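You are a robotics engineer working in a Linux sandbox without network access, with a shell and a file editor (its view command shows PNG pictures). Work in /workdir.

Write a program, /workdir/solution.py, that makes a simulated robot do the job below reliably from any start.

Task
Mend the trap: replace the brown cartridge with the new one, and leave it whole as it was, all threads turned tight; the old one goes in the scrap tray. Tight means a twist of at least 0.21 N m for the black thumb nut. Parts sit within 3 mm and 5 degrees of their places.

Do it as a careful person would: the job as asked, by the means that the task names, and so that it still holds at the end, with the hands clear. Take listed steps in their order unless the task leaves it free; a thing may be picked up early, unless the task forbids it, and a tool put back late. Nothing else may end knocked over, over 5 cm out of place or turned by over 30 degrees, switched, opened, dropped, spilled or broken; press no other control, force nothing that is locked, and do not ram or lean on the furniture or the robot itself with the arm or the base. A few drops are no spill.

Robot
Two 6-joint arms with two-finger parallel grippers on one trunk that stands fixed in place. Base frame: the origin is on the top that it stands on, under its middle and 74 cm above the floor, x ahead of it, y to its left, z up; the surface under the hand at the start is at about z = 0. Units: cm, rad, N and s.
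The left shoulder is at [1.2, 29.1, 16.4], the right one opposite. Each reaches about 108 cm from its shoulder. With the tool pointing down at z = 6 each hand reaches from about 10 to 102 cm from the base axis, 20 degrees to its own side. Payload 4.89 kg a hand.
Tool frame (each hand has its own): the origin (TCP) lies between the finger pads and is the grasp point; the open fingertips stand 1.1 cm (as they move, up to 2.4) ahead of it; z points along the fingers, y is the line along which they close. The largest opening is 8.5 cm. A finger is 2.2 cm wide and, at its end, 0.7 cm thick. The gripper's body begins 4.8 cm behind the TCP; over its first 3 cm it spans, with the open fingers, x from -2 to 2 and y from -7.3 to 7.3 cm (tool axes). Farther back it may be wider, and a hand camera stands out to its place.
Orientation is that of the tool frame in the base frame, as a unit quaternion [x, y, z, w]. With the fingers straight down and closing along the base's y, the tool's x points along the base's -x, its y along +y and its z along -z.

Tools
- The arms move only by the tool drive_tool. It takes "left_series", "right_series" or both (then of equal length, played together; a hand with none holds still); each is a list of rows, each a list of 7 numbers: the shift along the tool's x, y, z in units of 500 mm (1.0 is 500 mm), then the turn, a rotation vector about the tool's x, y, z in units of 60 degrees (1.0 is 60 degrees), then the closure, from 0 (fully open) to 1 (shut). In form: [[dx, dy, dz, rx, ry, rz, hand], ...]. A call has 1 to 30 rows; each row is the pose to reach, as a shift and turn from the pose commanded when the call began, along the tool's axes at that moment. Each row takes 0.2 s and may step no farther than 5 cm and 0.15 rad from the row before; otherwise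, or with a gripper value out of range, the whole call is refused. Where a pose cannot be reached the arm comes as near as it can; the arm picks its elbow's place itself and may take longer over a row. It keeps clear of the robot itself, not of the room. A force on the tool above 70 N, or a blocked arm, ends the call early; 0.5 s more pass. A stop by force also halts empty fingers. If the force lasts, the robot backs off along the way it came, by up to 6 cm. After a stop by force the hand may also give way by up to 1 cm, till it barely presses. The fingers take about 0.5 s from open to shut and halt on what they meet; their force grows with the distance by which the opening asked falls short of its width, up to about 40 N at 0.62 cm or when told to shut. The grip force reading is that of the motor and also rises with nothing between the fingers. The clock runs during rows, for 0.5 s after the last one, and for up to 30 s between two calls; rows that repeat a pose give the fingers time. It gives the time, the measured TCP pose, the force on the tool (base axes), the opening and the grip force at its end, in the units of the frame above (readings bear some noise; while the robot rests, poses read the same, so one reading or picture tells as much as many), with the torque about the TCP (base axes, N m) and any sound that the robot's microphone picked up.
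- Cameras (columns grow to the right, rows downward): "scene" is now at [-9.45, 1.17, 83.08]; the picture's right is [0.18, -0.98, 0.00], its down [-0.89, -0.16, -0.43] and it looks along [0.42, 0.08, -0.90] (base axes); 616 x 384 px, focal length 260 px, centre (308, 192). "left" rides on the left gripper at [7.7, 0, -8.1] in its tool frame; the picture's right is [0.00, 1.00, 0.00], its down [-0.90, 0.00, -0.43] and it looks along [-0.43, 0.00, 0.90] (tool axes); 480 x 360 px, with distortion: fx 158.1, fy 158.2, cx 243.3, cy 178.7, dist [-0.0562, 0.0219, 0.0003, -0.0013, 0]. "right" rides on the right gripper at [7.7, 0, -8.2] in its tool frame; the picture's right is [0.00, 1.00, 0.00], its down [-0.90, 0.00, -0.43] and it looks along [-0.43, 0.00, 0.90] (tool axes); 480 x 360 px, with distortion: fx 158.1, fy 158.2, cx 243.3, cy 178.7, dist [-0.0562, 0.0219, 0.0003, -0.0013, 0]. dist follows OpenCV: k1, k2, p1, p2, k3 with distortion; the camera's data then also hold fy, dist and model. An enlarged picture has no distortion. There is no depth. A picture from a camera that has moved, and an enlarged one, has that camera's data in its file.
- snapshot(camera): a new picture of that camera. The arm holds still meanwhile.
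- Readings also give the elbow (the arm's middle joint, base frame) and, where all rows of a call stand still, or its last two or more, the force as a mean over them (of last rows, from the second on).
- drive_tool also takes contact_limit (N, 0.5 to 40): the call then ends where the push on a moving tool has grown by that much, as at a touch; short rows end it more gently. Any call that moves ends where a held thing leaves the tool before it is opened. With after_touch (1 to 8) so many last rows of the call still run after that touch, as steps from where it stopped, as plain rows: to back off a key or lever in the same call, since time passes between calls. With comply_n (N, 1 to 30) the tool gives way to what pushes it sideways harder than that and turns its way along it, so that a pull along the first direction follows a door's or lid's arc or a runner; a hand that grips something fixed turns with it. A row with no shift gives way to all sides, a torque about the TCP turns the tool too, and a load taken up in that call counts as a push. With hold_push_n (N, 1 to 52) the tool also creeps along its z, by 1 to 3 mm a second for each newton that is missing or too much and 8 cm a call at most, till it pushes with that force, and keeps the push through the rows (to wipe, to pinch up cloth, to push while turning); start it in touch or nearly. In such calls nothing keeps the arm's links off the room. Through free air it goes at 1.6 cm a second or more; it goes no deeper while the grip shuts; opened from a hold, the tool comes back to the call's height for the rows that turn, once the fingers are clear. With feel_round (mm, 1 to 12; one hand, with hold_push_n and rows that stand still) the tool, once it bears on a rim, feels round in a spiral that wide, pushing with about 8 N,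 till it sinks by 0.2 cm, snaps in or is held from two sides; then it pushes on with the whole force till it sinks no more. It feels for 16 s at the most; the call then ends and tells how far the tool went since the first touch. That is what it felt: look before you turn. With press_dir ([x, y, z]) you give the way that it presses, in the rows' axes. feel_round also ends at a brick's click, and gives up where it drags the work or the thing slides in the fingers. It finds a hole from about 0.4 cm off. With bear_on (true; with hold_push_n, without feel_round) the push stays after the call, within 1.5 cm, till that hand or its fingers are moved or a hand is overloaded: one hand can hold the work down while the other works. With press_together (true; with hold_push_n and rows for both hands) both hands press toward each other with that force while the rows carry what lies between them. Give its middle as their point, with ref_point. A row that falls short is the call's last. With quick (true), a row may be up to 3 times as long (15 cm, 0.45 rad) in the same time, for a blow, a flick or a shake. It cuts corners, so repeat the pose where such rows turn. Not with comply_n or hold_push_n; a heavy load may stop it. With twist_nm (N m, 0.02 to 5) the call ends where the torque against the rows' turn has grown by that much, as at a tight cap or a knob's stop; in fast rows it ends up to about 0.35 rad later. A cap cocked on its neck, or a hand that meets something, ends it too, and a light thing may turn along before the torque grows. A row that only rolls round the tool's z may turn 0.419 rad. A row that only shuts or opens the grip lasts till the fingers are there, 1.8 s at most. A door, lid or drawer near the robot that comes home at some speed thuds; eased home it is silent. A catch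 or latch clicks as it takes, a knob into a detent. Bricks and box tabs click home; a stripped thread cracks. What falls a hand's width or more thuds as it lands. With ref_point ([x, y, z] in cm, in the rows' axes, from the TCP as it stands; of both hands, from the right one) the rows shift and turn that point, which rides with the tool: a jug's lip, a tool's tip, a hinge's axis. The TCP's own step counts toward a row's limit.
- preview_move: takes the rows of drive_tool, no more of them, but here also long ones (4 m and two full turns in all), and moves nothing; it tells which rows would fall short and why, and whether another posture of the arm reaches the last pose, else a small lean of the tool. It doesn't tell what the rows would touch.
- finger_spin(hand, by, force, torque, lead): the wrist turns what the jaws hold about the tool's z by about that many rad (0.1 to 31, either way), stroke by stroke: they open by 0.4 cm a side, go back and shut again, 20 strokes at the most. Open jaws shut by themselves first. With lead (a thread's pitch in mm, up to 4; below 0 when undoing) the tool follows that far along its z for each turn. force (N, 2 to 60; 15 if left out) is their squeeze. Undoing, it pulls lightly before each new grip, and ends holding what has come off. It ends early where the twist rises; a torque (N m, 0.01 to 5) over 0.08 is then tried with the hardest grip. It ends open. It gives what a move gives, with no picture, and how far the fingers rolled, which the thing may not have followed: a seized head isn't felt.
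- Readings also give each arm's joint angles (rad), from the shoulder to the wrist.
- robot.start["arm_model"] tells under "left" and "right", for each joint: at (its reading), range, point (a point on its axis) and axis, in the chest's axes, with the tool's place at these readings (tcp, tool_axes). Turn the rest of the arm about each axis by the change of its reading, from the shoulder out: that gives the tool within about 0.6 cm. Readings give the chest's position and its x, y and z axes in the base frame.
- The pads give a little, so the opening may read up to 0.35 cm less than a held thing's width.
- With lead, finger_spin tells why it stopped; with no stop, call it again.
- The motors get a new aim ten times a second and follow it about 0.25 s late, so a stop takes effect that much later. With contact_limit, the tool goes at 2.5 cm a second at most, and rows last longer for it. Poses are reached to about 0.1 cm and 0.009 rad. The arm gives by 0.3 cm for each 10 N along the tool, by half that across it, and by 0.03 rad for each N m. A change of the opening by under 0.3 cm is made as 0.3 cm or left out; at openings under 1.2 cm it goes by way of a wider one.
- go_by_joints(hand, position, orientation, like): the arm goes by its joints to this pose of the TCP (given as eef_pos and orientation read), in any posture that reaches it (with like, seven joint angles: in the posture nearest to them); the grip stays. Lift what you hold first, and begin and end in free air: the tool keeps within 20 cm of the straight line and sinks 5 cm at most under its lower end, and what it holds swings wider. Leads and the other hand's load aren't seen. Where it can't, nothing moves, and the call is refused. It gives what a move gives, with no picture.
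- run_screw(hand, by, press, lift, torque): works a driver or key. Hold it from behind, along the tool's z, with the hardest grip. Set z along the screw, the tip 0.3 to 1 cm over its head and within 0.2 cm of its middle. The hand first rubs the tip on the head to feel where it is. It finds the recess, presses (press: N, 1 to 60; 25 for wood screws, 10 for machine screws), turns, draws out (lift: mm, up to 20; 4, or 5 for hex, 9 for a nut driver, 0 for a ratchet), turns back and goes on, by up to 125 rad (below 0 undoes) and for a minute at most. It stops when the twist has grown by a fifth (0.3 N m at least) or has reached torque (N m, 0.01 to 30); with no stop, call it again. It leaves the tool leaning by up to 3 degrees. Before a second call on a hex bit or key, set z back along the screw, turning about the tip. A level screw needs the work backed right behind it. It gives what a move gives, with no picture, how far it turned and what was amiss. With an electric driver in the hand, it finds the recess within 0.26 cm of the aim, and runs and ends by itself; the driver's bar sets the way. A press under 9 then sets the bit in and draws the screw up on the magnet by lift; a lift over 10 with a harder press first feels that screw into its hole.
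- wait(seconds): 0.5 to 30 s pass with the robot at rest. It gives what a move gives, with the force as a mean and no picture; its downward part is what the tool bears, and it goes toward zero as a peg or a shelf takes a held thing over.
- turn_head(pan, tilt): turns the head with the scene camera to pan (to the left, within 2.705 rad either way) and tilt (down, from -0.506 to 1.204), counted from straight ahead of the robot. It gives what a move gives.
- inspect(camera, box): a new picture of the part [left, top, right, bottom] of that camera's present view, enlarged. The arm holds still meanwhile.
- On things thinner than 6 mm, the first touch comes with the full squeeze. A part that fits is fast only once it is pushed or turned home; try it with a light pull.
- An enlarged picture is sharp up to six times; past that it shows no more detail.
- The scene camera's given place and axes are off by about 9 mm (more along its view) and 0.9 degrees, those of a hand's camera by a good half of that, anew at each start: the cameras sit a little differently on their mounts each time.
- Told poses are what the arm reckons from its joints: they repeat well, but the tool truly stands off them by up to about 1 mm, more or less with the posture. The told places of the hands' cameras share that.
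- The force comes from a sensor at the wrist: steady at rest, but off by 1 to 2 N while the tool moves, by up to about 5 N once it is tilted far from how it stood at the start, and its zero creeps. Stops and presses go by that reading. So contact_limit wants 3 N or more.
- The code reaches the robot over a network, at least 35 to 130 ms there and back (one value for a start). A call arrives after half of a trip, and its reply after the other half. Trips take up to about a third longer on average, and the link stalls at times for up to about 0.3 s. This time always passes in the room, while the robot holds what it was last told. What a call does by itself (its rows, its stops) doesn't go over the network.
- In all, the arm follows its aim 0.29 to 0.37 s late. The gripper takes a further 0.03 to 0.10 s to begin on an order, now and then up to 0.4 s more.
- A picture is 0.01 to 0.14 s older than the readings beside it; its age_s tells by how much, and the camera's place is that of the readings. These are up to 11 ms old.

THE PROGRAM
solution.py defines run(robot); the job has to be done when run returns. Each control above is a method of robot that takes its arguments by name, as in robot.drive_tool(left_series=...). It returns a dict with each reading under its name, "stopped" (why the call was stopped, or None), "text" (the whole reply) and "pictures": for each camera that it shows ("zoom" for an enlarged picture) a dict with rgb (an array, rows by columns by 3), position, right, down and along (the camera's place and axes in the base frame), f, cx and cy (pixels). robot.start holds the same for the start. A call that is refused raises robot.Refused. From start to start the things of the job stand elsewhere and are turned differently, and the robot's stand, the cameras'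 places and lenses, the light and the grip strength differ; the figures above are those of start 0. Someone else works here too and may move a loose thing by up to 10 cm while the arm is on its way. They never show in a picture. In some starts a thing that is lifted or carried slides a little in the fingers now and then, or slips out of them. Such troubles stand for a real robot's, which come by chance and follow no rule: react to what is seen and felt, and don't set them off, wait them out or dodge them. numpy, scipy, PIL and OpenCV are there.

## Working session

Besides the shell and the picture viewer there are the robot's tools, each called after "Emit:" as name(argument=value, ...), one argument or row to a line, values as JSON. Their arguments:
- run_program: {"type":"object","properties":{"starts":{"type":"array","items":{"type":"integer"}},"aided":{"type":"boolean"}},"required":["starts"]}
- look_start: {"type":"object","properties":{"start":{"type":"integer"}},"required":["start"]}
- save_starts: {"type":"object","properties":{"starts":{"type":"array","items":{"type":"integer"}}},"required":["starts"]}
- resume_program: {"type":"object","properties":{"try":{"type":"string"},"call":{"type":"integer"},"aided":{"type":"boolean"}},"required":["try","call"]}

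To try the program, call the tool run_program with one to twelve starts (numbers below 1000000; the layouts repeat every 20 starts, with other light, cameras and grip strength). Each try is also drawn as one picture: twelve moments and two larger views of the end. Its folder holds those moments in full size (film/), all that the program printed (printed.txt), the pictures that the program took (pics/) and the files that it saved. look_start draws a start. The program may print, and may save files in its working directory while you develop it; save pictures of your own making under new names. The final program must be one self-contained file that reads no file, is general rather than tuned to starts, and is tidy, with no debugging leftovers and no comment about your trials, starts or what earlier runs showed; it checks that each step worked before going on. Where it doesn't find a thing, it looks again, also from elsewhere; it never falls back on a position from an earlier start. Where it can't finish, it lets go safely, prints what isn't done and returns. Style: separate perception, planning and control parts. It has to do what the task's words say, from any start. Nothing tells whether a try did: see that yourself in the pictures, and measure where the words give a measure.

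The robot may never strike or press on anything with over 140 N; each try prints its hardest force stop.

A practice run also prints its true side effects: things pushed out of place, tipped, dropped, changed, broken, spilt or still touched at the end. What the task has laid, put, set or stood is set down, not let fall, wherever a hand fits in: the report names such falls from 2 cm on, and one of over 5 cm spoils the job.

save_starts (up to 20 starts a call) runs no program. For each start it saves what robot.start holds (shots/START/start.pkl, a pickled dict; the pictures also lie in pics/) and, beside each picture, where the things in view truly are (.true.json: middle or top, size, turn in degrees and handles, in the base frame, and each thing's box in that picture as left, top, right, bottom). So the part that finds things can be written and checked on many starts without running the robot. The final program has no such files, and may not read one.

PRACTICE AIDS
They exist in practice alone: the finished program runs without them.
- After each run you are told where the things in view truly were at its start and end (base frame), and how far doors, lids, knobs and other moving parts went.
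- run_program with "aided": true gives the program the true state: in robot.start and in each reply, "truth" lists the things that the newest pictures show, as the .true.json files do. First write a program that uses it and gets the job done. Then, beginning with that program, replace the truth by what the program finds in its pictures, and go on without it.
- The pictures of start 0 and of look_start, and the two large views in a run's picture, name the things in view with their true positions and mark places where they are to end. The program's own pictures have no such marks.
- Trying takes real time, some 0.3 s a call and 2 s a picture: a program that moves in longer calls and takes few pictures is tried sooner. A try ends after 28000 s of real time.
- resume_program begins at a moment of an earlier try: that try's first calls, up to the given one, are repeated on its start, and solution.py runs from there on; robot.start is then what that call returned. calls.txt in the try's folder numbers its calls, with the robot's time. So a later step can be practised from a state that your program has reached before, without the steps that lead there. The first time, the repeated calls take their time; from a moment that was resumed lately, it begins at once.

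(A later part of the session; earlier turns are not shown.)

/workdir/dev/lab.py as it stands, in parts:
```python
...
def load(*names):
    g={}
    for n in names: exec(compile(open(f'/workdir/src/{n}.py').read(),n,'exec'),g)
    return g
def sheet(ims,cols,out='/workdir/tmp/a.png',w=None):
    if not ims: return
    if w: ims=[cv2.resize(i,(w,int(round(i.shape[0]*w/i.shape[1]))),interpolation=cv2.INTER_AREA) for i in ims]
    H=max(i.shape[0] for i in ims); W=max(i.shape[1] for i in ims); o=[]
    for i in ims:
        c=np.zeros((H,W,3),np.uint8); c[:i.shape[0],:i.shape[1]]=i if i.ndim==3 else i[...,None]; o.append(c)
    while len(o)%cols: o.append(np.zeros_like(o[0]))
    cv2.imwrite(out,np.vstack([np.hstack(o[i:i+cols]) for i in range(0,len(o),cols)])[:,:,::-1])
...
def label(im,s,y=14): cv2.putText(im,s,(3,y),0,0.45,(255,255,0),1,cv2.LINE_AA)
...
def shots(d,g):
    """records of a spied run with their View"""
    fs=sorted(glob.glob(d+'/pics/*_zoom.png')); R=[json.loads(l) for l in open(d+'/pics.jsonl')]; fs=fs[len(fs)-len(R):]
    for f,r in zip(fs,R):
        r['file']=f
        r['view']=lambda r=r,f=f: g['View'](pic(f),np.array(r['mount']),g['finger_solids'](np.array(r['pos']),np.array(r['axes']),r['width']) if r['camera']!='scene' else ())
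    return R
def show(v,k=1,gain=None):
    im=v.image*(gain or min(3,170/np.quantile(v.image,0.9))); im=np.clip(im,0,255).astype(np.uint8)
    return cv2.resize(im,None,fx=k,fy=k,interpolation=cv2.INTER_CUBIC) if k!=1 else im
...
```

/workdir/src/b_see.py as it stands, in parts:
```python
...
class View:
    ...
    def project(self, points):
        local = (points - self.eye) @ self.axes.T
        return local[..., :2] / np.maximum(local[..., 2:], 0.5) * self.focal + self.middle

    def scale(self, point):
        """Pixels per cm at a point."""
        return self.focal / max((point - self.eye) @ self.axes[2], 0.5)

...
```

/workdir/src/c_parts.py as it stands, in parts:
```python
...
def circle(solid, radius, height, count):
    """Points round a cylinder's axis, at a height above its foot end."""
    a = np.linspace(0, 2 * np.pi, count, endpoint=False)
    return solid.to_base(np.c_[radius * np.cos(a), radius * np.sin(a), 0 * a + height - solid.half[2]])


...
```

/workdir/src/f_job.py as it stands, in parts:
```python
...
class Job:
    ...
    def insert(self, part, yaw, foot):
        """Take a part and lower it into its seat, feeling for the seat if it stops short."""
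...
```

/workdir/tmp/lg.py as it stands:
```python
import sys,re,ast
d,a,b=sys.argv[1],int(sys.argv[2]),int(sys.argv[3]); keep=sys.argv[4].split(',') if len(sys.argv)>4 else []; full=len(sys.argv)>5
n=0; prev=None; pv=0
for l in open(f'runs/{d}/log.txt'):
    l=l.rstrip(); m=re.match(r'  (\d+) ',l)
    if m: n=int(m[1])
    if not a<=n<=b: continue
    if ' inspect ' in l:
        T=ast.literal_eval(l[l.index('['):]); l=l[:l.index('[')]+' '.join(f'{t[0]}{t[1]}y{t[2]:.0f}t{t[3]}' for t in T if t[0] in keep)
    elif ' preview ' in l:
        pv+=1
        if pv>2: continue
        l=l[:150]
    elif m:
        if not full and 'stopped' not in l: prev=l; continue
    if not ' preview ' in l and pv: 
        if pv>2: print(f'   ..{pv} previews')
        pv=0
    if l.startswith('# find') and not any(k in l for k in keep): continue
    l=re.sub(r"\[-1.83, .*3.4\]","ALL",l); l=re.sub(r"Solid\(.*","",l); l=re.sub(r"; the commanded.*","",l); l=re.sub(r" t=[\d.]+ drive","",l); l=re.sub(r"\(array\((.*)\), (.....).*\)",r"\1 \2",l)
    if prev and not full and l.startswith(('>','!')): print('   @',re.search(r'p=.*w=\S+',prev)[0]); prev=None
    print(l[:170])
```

```bash
cd /workdir && python3 tmp/lg.py 021_start34 428 452 new full | cut -c1-160; echo; python3 tmp/lg.py 021_start39 238 270 hood full | cut -c1-160
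```

```text
  428 10  p=[38.51, -2.03, 14.94] j7=-0.68 w=8.52 F=[0.1, 0.4, 0.9] Tz=0.0
  429 3  p=[38.5, -2.02, 14.93] j7=-0.68 w=0.0 F=[0.03, 0.43, 0.76] Tz=0.0
! SETBACK injected
> recover
  430 3  p=[38.5, -2.02, 14.93] j7=-0.68 w=0.0 F=[0.03, 0.41, 0.77] Tz=0.0
  431 4  p=[38.48, -2.01, 21.0] j7=-0.69 w=0.0 F=[-0.4, -0.2, 1.2] Tz=-0.01
> fit new cartridge
> insert new cartridge 1.57 3.3
> take_upright new cartridge
> search new cartridge
  433 3  p=[38.55, -2.02, 25.98] j7=-0.69 w=0.0 F=[-0.3, -0.3, 1.2] Tz=-0.01
  434 7  p=[38.55, -2.02, 25.96] j7=-1.48 w=0.0 F=[0.6, 0.7, 1.0] Tz=-0.01
  435 2  p=[38.55, -2.02, 25.95] j7=-1.65 w=0.0 F=[0.0, 0.2, 0.4] Tz=0.0
  436 inspect right new[36.8, -3.0, 2.0]y-11t90
# find new cartridge 75 0.66 [36.85, -2.96, 2.0] z[-0.2, -0.98, 0.0] err 0.06 tilt 90 0.1s
> fetch new cartridge
  437 3  p=[38.55, -2.02, 25.95] j7=-1.65 w=6.04 F=[-0.02, 0.0, 0.51] Tz=0.0
= choose_yaw new cartridge [36.85, -2.96, 3.2] [-1.77, 1.37] -> 1.37
  439 7  p=[36.92, -2.95, 26.0] j7=-0.85 w=6.04 F=[0.1, 0.5, 1.2] Tz=0.01
  440 2  p=[36.92, -2.95, 25.99] j7=-0.75 w=6.04 F=[-0.7, 0.4, 0.8] Tz=0.0
  441 3  p=[36.87, -3.02, 20.97] j7=-0.75 w=6.04 F=[-0.6, 0.5, 0.6] Tz=-0.01
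  442 inspect right new[36.8, -3.0, 2.0]y-11t90
> refresh
# find new cartridge 75 0.61 [36.8, -3.0, 2.0] z[-0.18, -0.98, 0.0] err 0.00 tilt 90 0.1s
# find new cartridge 5017 0.61 [36.8, -3.0, 2.0] z[-0.18, -0.98, 0.0] err 0.00 tilt 90 0.8s
# find new cartridge 75 0.61 [36.8, -3.0, 2.0] z[-0.18, -0.98, 0.0] err 0.00 tilt 90 0.1s
# find new cartridge 5017 0.61 [36.8, -3.0, 2.0] z[-0.18, -0.98, 0.0] err 0.00 tilt 90 0.9s
  443 2  p=[36.86, -3.02, 20.98] j7=-0.75 w=6.04 F=[-0.9, 0.4, 0.8] Tz=-0.01
  444 22 {'contact_limit': 4.0} p=[36.81, -2.96, 9.96] j7=-0.75 w=6.04 F=[-0.3, 0.0, 0.8] Tz=0.0
  445 2 {'contact_limit': 4.0} p=[36.81, -2.96, 9.96] j7=-0.75 w=6.04 F=[-0.35, 0.0, 0.74] Tz=-0.01
  446 inspect right new[36.8, -3.0, 2.0]y-11t90
# find new cartridge 75 0.69 [36.82, -2.93, 2.0] z[0.18, 0.98, 0.0] err 0.07 tilt 90 0.1s
  447 2  p=[36.81, -2.96, 9.96] j7=-0.77 w=6.04 F=[-0.3, 0.2, 1.5] Tz=0.01
> pick new cartridge 
  448 2  p=[36.81, -2.96, 9.96] j7=-0.77 w=6.04 F=[-0.1, 0.3, 1.5] Tz=0.01
  449 14 {'contact_limit': 5} p=[36.81, -2.92, 5.73] j7=-0.77 w=6.04 F=[0.5, 0.6, 2.1] Tz=-0.01 ["stopped in row 11 (right hand): the force on the tool changed 
  450 2  p=[36.82, -2.93, 5.94] j7=-0.76 w=6.04 F=[-0.2, 0.4, 0.9] Tz=-0.02
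! SETBACK the fingers did not get hold of the new cartridge
> recover
  451 3  p=[36.82, -2.93, 5.93] j7=-0.76 w=6.04 F=[-0.3, 0.56, 0.76] Tz=-0.01
  452 8  p=[36.78, -2.97, 21.01] j7=-0.77 w=6.04 F=[-0.5, -0.5, 0.3] Tz=0.0
> fit new cartridge
> insert new cartridge 1.57 3.3
> take_upright new cartridge
> search new cartridge

  238 3  p=[17.46, 2.96, 15.0] j7=0.25 w=0.0 F=[1.57, 0.61, 1.32] Tz=-0.02
! SETBACK injected
> recover
  239 3  p=[17.46, 2.96, 15.0] j7=0.25 w=0.0 F=[1.55, 0.58, 1.33] Tz=-0.02
  240 4  p=[17.46, 3.01, 20.98] j7=0.25 w=0.0 F=[1.4, 0.1, 0.8] Tz=-0.03
> lay_aside hood
> search hood
  242 3  p=[17.51, 3.02, 26.0] j7=0.25 w=0.0 F=[1.1, 0.6, 0.8] Tz=-0.02
  243 7  p=[17.51, 3.03, 25.98] j7=-0.56 w=0.0 F=[0.9, 0.3, 1.1] Tz=-0.03
  244 3  p=[17.51, 3.03, 25.97] j7=-1.26 w=0.0 F=[1.2, -0.1, 0.7] Tz=-0.03
  245 inspect right hood[21.6, 7.2, 3.5]y-73t180
# find hood 75 0.11 [18.4, 2.56, 2.9] z[0.63, -0.78, 0.0] err 5.64 tilt 180 0.1s
# find hood 11660 0.66 [21.64, 7.18, 3.5] z[0.0, -0.0, -1.0] err 0.05 tilt 180 1.8s
> take_upright hood
> fetch hood
  246 3  p=[17.51, 3.03, 25.96] j7=-1.26 w=7.65 F=[1.11, -0.06, 0.6] Tz=-0.03
= choose_yaw hood [21.64, 7.18, 4.7] ALL -> 1.57
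  248 7  p=[21.69, 7.24, 25.94] j7=-0.57 w=7.65 F=[1.0, -0.6, 1.0] Tz=-0.03
  249 3  p=[21.61, 7.27, 20.97] j7=-0.58 w=7.65 F=[1.0, 0.4, 0.8] Tz=0.0
  250 inspect right hood[21.6, 7.2, 3.5]y-73t180
> refresh
# find hood 75 0.65 [21.57, 7.15, 3.5] z[0.0, -0.0, -1.0] err 0.06 tilt 180 0.1s
# find hood 5017 0.65 [21.57, 7.15, 3.5] z[0.0, -0.0, -1.0] err 0.06 tilt 180 1.2s
# find hood 75 0.65 [21.57, 7.15, 3.5] z[0.0, -0.0, -1.0] err 0.06 tilt 180 0.1s
# find hood 5017 0.65 [21.57, 7.15, 3.5] z[0.0, -0.0, -1.0] err 0.06 tilt 180 1.2s
  251 2  p=[21.53, 7.24, 20.97] j7=-0.57 w=7.65 F=[1.2, 0.6, 1.4] Tz=-0.01
  252 16 {'contact_limit': 4.0} p=[21.53, 7.21, 12.94] j7=-0.58 w=7.65 F=[1.4, 0.2, 2.0] Tz=0.0
  253 2 {'contact_limit': 4.0} p=[21.53, 7.2, 12.94] j7=-0.58 w=7.65 F=[1.43, 0.06, 2.04] Tz=0.0
  254 inspect right hood[21.6, 7.2, 3.5]y-73t180
# find hood 75 0.92 [21.6, 7.2, 3.5] z[0.0, -0.0, -1.0] err 0.01 tilt 180 0.1s
> pick hood 
  255 2  p=[21.53, 7.21, 12.94] j7=-0.58 w=7.65 F=[1.2, -0.1, 2.1] Tz=0.0
  256 17 {'contact_limit': 5} p=[21.55, 7.24, 4.67] j7=-0.58 w=7.65 F=[0.7, 0.2, 2.2] Tz=0.01
  257 2 {'contact_limit': 5} p=[21.54, 7.23, 4.66] j7=-0.58 w=7.65 F=[0.8, 0.22, 2.16] Tz=0.0
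  258 3  p=[21.54, 7.24, 4.68] j7=-0.58 w=5.76 F=[1.17, 0.26, 1.93] Tz=-0.01
= parking_spot hood -> [18.51146051,  6.96903211,  4.7       ] 1.308
> set_down [18.51, 6.97, 4.7] 1.31
> release [18.51, 6.97, 4.7] 1.31
  260 8  p=[21.55, 7.25, 19.97] j7=-0.58 w=5.73 F=[1.6, -0.1, 0.2] Tz=-0.03
  261 3  p=[18.51, 7.07, 19.93] j7=-0.26 w=5.73 F=[2.0, 0.2, 0.5] Tz=-0.02
  262 28 {'contact_limit': 4.0} p=[18.49, 7.01, 6.32] j7=-0.26 w=5.73 F=[1.6, 0.3, 2.1] Tz=0.01 ["stopped in row 28 (right hand): the force on the tool changed 
! SETBACK something lies where the hood should go
> recover
  263 3  p=[18.48, 7.01, 6.32] j7=-0.26 w=5.73 F=[1.65, 0.17, 1.85] Tz=0.0
  264 7  p=[18.54, 7.0, 21.0] j7=-0.27 w=5.73 F=[1.3, 0.5, 0.3] Tz=-0.03
= parking_spot hood -> [18.51146051,  6.96903211,  4.7       ] 1.308
> set_down [18.51, 6.97, 4.7] 1.31
> release [18.51, 6.97, 4.7] 1.31
  266 2  p=[18.54, 7.01, 20.96] j7=-0.26 w=5.73 F=[0.9, 0.7, 0.3] Tz=-0.02
  267 2  p=[18.54, 7.02, 19.98] j7=-0.26 w=5.73 F=[1.3, 0.4, 1.2] Tz=0.01
  268 28 {'contact_limit': 4.0} p=[18.54, 6.94, 6.31] j7=-0.26 w=5.73 F=[1.2, 0.5, 2.1] Tz=0.01 ["stopped in row 28 (right hand): the force on the tool changed 
! SETBACK something lies where the hood should go
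> recover
  269 3  p=[18.54, 6.94, 6.32] j7=-0.26 w=5.73 F=[1.25, 0.29, 1.92] Tz=0.0
  270 7  p=[18.52, 6.98, 21.03] j7=-0.25 w=5.73 F=[0.5, 0.4, 0.4] Tz=-0.03
= parking_spot hood -> [18.51146051,  6.96903211,  4.7       ] 1.308
> set_down [18.51, 6.97, 4.7] 1.31
> release [18.51, 6.97, 4.7] 1.31
```

```bash
cd /workdir && python3 tmp/lg.py 021_start39 274 320 hood full | cut -c1-140 | tail -32; ls runs/021_start39/film; grep -n "twist_nm': 0.378" runs/021_start42/log.txt | sed -E 's/ t=[0-9.]+ drive//; s/\{.*\} p=\[[^,]*,//; s/ F=.*Tz/ Tz/; s/\(right hand.*//' | cut -c1-90
```

```text
  297 2  p=[18.46, 6.85, 19.96] j7=-0.26 w=5.73 F=[1.2, 0.3, 1.2] Tz=-0.01
  298 28 {'contact_limit': 4.0} p=[18.51, 6.95, 6.29] j7=-0.26 w=5.73 F=[1.7, 0.1, 2.6] Tz=0.0 ["stopped in row 28 (right hand): the force o
! SETBACK something lies where the hood should go
> recover
  299 3  p=[18.5, 6.94, 6.3] j7=-0.26 w=5.73 F=[1.48, 0.13, 2.13] Tz=0.0
  300 7  p=[18.46, 6.87, 20.98] j7=-0.25 w=5.73 F=[0.7, 0.0, 0.3] Tz=-0.02
= parking_spot hood -> [18.51146051,  6.96903211,  4.7       ] 1.308
> set_down [18.51, 6.97, 4.7] 1.31
> release [18.51, 6.97, 4.7] 1.31
  302 2  p=[18.46, 6.97, 20.96] j7=-0.26 w=5.73 F=[0.8, -0.1, 0.5] Tz=-0.02
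  303 2  p=[18.46, 6.96, 19.96] j7=-0.26 w=5.73 F=[0.9, 0.3, 0.6] Tz=0.01
  304 28 {'contact_limit': 4.0} p=[18.52, 7.01, 6.28] j7=-0.26 w=5.73 F=[1.2, 0.1, 3.0] Tz=0.0 ["stopped in row 28 (right hand): the force o
! SETBACK something lies where the hood should go
> recover
  305 3  p=[18.52, 7.01, 6.28] j7=-0.26 w=5.73 F=[1.14, 0.23, 2.5] Tz=0.0
  306 7  p=[18.48, 6.92, 20.95] j7=-0.26 w=5.73 F=[1.1, 0.3, 0.3] Tz=-0.03
= parking_spot hood -> [18.51146051,  6.96903211,  4.7       ] 1.308
> set_down [18.51, 6.97, 4.7] 1.31
> release [18.51, 6.97, 4.7] 1.31
  308 2  p=[18.47, 6.94, 21.04] j7=-0.25 w=5.73 F=[0.9, 0.5, 0.5] Tz=-0.03
  309 2  p=[18.48, 6.91, 19.98] j7=-0.25 w=5.73 F=[0.8, 0.2, 1.2] Tz=0.0
  310 28 {'contact_limit': 4.0} p=[18.49, 7.0, 6.26] j7=-0.25 w=5.73 F=[0.7, 0.1, 2.9] Tz=-0.01 ["stopped in row 28 (right hand): the force 
! SETBACK something lies where the hood should go
> recover
  311 3  p=[18.5, 6.91, 6.27] j7=-0.25 w=5.73 F=[0.91, 0.44, 2.38] Tz=0.0
  312 7  p=[18.52, 6.89, 21.04] j7=-0.26 w=2.85 F=[1.0, 0.8, 1.0] Tz=-0.02 ['heard: thud', 'stopped in row 7 (right hand): the held thing le
! SETBACK the part slipped out of the fingers
> recover
  313 3  p=[18.52, 6.89, 21.04] j7=-0.26 w=0.0 F=[1.05, 0.71, 1.05] Tz=-0.03
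> recover
  314 3  p=[18.52, 6.89, 21.04] j7=-0.26 w=0.0 F=[1.06, 0.72, 1.02] Tz=-0.03
  315 7  p=[18.49, 6.85, 33.98] j7=-0.26 w=0.0 F=[1.1, 0.0, 0.6] Tz=-0.03
00_0s.png
01_18s.png
02_45s.png
03_81s.png
04_102s.png
05_134s.png
06_175s.png
07_217s.png
08_275s.png
09_382s.png
10_481s.png
11_564s.png
909:  688 10  -9.39, 14.11] j7=0.27 w=2.94 Tz=0.02 
918:  696 10  -0.55, 14.07] j7=1.45 w=2.91 Tz=0.03 
927:  704 6  -9.4, 14.04] j7=0.44 w=2.94 Tz=0.03 
936:  712 6  -0.52, 14.04] j7=1.62 w=2.91 Tz=0.08 
945:  720 6  -9.38, 14.07] j7=0.60 w=2.94 Tz=0.05 
954:  728 6  -0.48, 14.08] j7=1.79 w=2.91 Tz=0.08 
963:  736 6  -9.37, 14.09] j7=0.77 w=2.94 Tz=0.05 
972:  744 6  -0.47, 14.11] j7=1.96 w=2.91 Tz=0.11 
981:  752 6  -9.36, 14.08] j7=0.95 w=2.94 Tz=0.07 
990:  760 6  -0.48, 14.11] j7=2.13 w=2.91 Tz=0.17 
1000:  769 6  -9.41, 14.08] j7=1.11 w=2.94 Tz=0.07 
1009:  777 6  -0.51, 14.07] j7=2.29 w=2.91 Tz=0.24 
1018:  785 6  -9.37, 14.01] j7=1.28 w=2.94 Tz=0.11 
1027:  793 6  -0.54, 14.02] j7=2.46 w=2.91 Tz=0.29 
1036:  801 6  -9.35, 14.0] j7=1.45 w=3.01 Tz=0.16 
1045:  809 6  -0.52, 13.99] j7=2.62 w=2.91 Tz=0.12 
1054:  817 6  -9.36, 14.02] j7=1.61 w=3.01 Tz=0.2 
1063:  825 6  -0.53, 14.03] j7=2.79 w=2.94 Tz=0.31 
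1072:  833 6  -9.34, 14.05] j7=1.78 w=3.01 Tz=0.27 
1081:  841 6  -0.54, 14.05] j7=-0.33 w=2.91 Tz=-0.11 ['stopped in row 3 
1091:  850 6  -9.34, 14.05] j7=-1.19 w=3.01 Tz=0.27 
1100:  858 6  -0.6, 14.09] j7=-0.18 w=2.94 Tz=0.51 
1109:  866 6  -9.32, 14.05] j7=-1.02 w=3.01 Tz=0.31 
1118:  874 6  -0.58, 14.07] j7=-0.01 w=3.01 Tz=0.38 
1127:  882 6  -9.35, 13.98] j7=-0.85 w=2.94 Tz=0.24 
1136:  890 6  -0.59, 13.99] j7=0.16 w=2.94 Tz=0.15 
1223:  956 10  -9.28, 14.07] j7=1.40 w=2.91 Tz=-0.04 ['stopped in row 4 
1233:  965 10  -0.53, 14.09] j7=1.61 w=2.91 Tz=-0.2 ['stopped in row 9 
```

View /workdir/runs/021_start39/film.png

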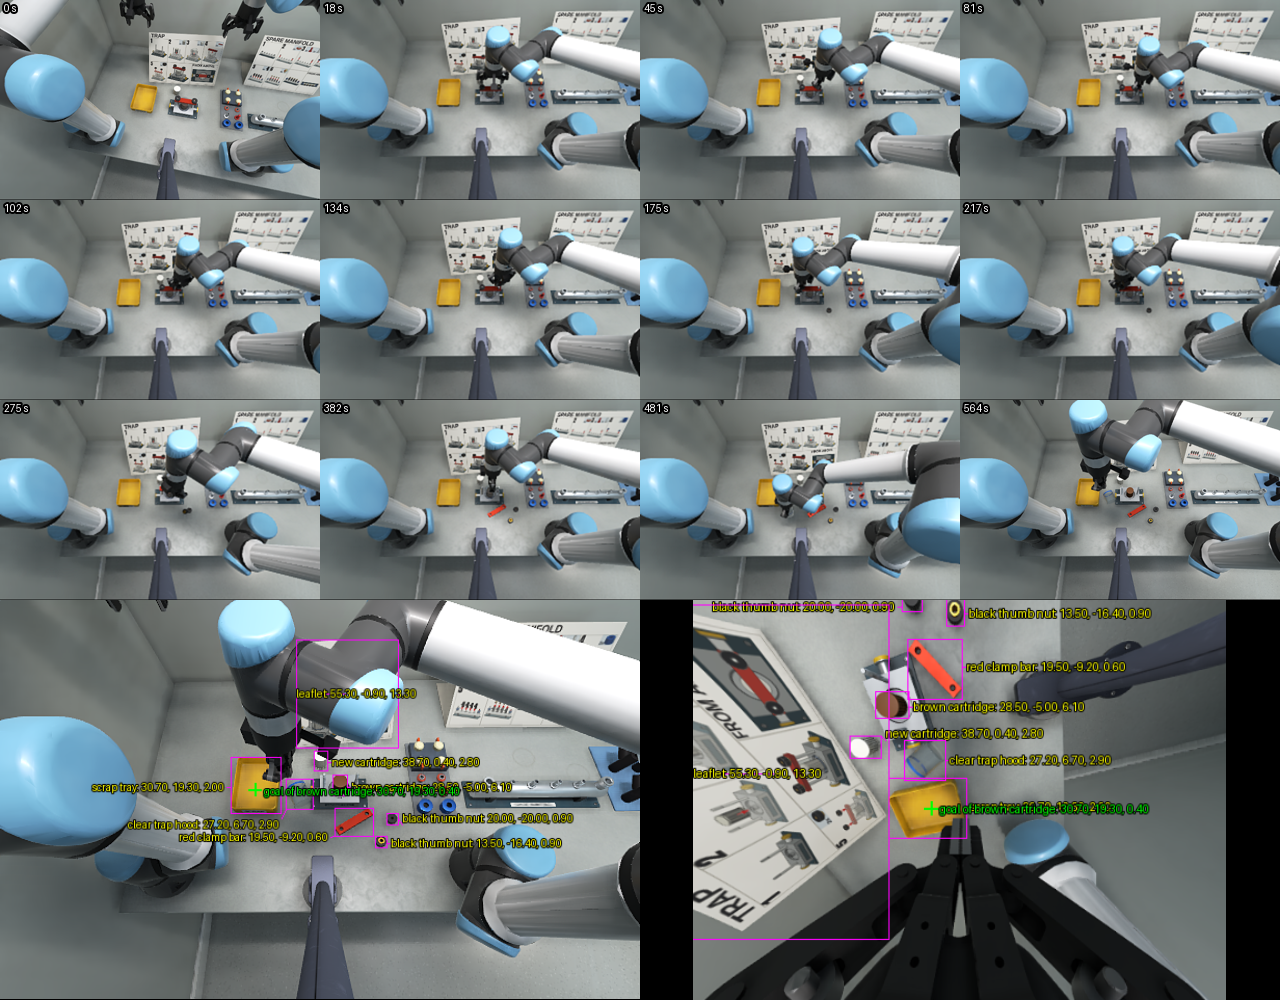

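```bash
cd /workdir && cat > tmp/vw.py <<'E'
import sys; sys.path.insert(0,'dev'); from lab import *
g=load(*ALL); d='runs/'+sys.argv[1]; a,b=int(sys.argv[2]),int(sys.argv[3]); name=sys.argv[4]; ims=[]
for r in shots(d,g):
    if a<=r['n']<=b:
        v=r['view'](); T=[t for t in r['truth'] if KEY.get(t['name'])==name]; im=show(v)
        for t in T:
            if t['centre'][2]<9 or len(T)==1: cv2.circle(im,tuple(int(x) for x in v.project(np.array(t['centre']))),int(4*v.scale(np.array(t['centre']))),(0,255,0),1)
        label(im,str(r['n'])); ims.append(im)
sheet(ims[:12],4,w=480)
E
python3 tmp/vw.py 021_start27 90 146 NUT; python3 tmp/lg.py 021_start27 90 146 nut | grep find | cut -c1-120; python3 tmp/lg.py 021_start39 146 180 nut | cut -c1-140; python3 tmp/lg.py 021_start32 425 445 hood,new,old| cut -c1-140;  python3 tmp/lg.py 021_start37 480 500 hood,new,old | cut -c1-140
```

```text
# find thumb nut 75 0.0  0.1s
# find thumb nut 10342 0.11 [28.48, -0.27, 1.45] z[-1.0, 0.04, 0.0] err 6.82 tilt 0 1.0s
# find thumb nut 75 0.0  0.1s
# find thumb nut 10342 0.02 [42.09, 2.04, 1.45] z[-0.98, -0.22, 0.0] err 18.74 tilt 0 0.9s
# find thumb nut 75 0.0  0.1s
# find thumb nut 33170 0.25 [18.97, 32.03, 1.45] z[0.45, -0.89, 0.0] err 23.02 tilt 90 2.6s
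# find thumb nut 75 0.0  0.1s
# find thumb nut 9688 0.13 [49.39, -14.09, 1.45] z[0.3, -0.96, 0.0] err 31.81 tilt 0 0.8s
# find thumb nut 75 0.0  0.1s
# find thumb nut 10078 0.2 [22.34, 7.69, 5.35] z[0.02, -1.0, 0.0] err 1.91 tilt 90 0.8s
# find thumb nut 75 0.0  0.1s
# find thumb nut 8571 0.13 [17.56, -22.14, 1.45] z[0.03, -1.0, 0.0] err 27.19 tilt 0 0.8s
# find thumb nut 75 0.0  0.1s
# find thumb nut 10000 0.17 [6.0, 3.31, 1.45] z[1.0, 0.07, 0.0] err 17.53 tilt 0 0.8s
# find thumb nut 75 0.0  0.1s
# find thumb nut 9688 0.17 [17.69, -22.04, 1.45] z[0.02, -1.0, 0.0] err 27.07 tilt 0 0.9s
# find thumb nut 75 0.0  0.1s
# find thumb nut 10078 0.05 [38.53, 16.36, 1.45] z[0.97, 0.26, 0.0] err 16.84 tilt 90 0.9s
# find thumb nut 75 0.0  0.1s
# find thumb nut 8571 0.11 [17.04, -22.11, 1.45] z[0.14, -0.99, 0.0] err 27.29 tilt 0 0.8s
# find thumb nut 75 0.0  0.1s
# find thumb nut 10000 0.2 [6.06, 2.82, 1.45] z[0.99, 0.1, 0.0] err 17.51 tilt 0 0.8s
   @ p=[18.55, -5.07, 15.0] j7=-1.72 w=0.0
! SETBACK injected
> recover
   @ p=[18.54, -5.05, 21.07] j7=-1.72 w=0.0
> lay_aside thumb nut
> search thumb nut
  152 inspect right nut[18.6, -13.5, 1.7]y-134t124 nut[19.5, -16.1, 0.9]y161t0
# find thumb nut 75 0.0  0.1s
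# find thumb nut 11896 0.24 [18.15, -13.27, 1.45] z[0.81, -0.59, 0.0] err 0.51 tilt 124 0.9s
  156 inspect right nut[18.6, -13.5, 1.7]y-134t124 nut[19.5, -16.1, 0.9]y161t0
# find thumb nut 75 0.0  0.1s
# find thumb nut 11896 0.36 [18.3, -13.16, 1.45] z[0.61, -0.8, 0.0] err 0.45 tilt 124 0.9s
  160 inspect scene nut[18.6, -13.5, 1.7]y-134t124 nut[19.5, -16.1, 0.9]y161t0
# find thumb nut 75 0.15 [28.72, 1.94, 4.8] z[0.0, 0.0, 1.0] err 18.46 tilt 124 0.1s
# find thumb nut 35137 0.3 [18.35, -13.18, 1.45] z[0.56, -0.83, 0.0] err 0.41 tilt 124 2.3s
  165 inspect right nut[18.6, -13.5, 1.7]y-134t124 nut[19.5, -16.1, 0.9]y161t0
# find thumb nut 75 0.0  0.1s
# find thumb nut 8652 0.39 [18.91, -13.86, 1.45] z[0.74, -0.67, 0.0] err 0.47 tilt 124 0.7s
  169 inspect right nut[18.6, -13.5, 1.7]y-134t124 nut[19.5, -16.1, 0.9]y161t0
# find thumb nut 75 0.0  0.1s
# find thumb nut 10121 0.01 [48.28, 20.95, 1.45] z[0.17, -0.98, 0.0] err 45.47 tilt 124 0.8s
  173 inspect right nut[18.6, -13.5, 1.7]y-134t124 nut[19.5, -16.1, 0.9]y161t0
# find thumb nut 75 0.0  0.1s
# find thumb nut 9539 0.34 [18.61, -13.51, 1.45] z[0.64, -0.77, 0.0] err 0.01 tilt 124 0.8s
  177 inspect right nut[18.6, -13.5, 1.7]y-134t124 nut[19.5, -16.1, 0.9]y161t0
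# find thumb nut 75 0.0  0.1s
# find thumb nut 11991 0.1 [21.74, 16.92, 1.45] z[-1.0, -0.07, 0.0] err 30.59 tilt 124 0.9s
  180 inspect right nut[18.6, -13.5, 1.7]y-134t124 nut[19.5, -16.1, 0.9]y161t0
# find thumb nut 75 0.0  0.1s
# find thumb nut 8652 0.17 [22.74, -27.13, 1.45] z[-0.01, -1.0, 0.0] err 11.50 tilt 0 0.7s
  426 inspect right new[33.8, 4.1, 2.8]y-74t0 hood[12.6, 9.0, 3.5]y79t0 old[33.5, 10.5, 2.0]y-6t90
   @ p=[33.65, 10.41, 10.03] j7=-0.71 w=6.08
> pick brown cartridge 
= choose_yaw brown cartridge [25.5, 24.0, 3.6] [-1.57, 0.0, 1.57, 3.14] -> 1.57
  433 8  p=[33.6, 10.54, 14.56] j7=-0.71 w=0.0 F=[0.0, 0.9, 0.2] Tz=0.04 ['stopped in row 6 (right hand): the held thing left the tool
   @ p=[33.65, 10.52, 3.2] j7=-0.71 w=3.96
! SETBACK the part slipped out of the fingers
> recover
   @ p=[33.59, 10.54, 21.03] j7=-0.71 w=0.0
> scrap
> search brown cartridge
  440 inspect right new[33.8, 4.1, 2.8]y-74t0 hood[12.6, 9.0, 3.5]y79t0 old[33.3, 10.9, 2.0]y180t90
   @ p=[33.57, 10.55, 25.99] j7=-1.59 w=0.0
> fetch brown cartridge
= choose_yaw brown cartridge [33.53, 10.81, 3.2] [-1.57, 1.57] -> 1.57
= parking_spot new cartridge -> [12.46507612, -7.99834243,  3.53495692] -0.26
   @ p=[12.56, -7.95, 20.92] j7=-1.90 w=3.95
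> release [12.47, -8.0, 3.53] -0.26
  489 30 {'contact_limit': 4.0} p=[12.47, -7.99, 13.8] j7=0.66 w=0.0 F=[0.1, 1.1, 1.7] Tz=0.14 ['heard: thud', 'stopped in row 15 (right han
   @ p=[12.54, -7.98, 20.94] j7=0.66 w=3.93
! SETBACK the part slipped out of the fingers
> recover
   @ p=[12.45, -7.92, 21.07] j7=1.24 w=0.0
> fit new cartridge
> insert new cartridge 1.57 3.3
> take_upright new cartridge
> search new cartridge
  497 inspect right new[9.5, -8.3, 2.0]y82t90 hood[12.5, 9.1, 3.5]y-13t0 old[25.5, 29.0, 3.2]y-90t0
# find new cartridge 75 0.12 [11.79, -9.12, 2.75] z[0.0, 0.0, 1.0] err 2.43 tilt 90 0.1s
# find new cartridge 9063 0.62 [9.54, -8.35, 2.0] z[-0.99, 0.12, 0.0] err 0.07 tilt 90 1.3s
   @ p=[12.44, -7.98, 25.96] j7=-1.54 w=0.0
> fetch new cartridge
= choose_yaw new cartridge [9.54, -8.35, 3.2] [-0.12, 3.02] -> 3.02
```

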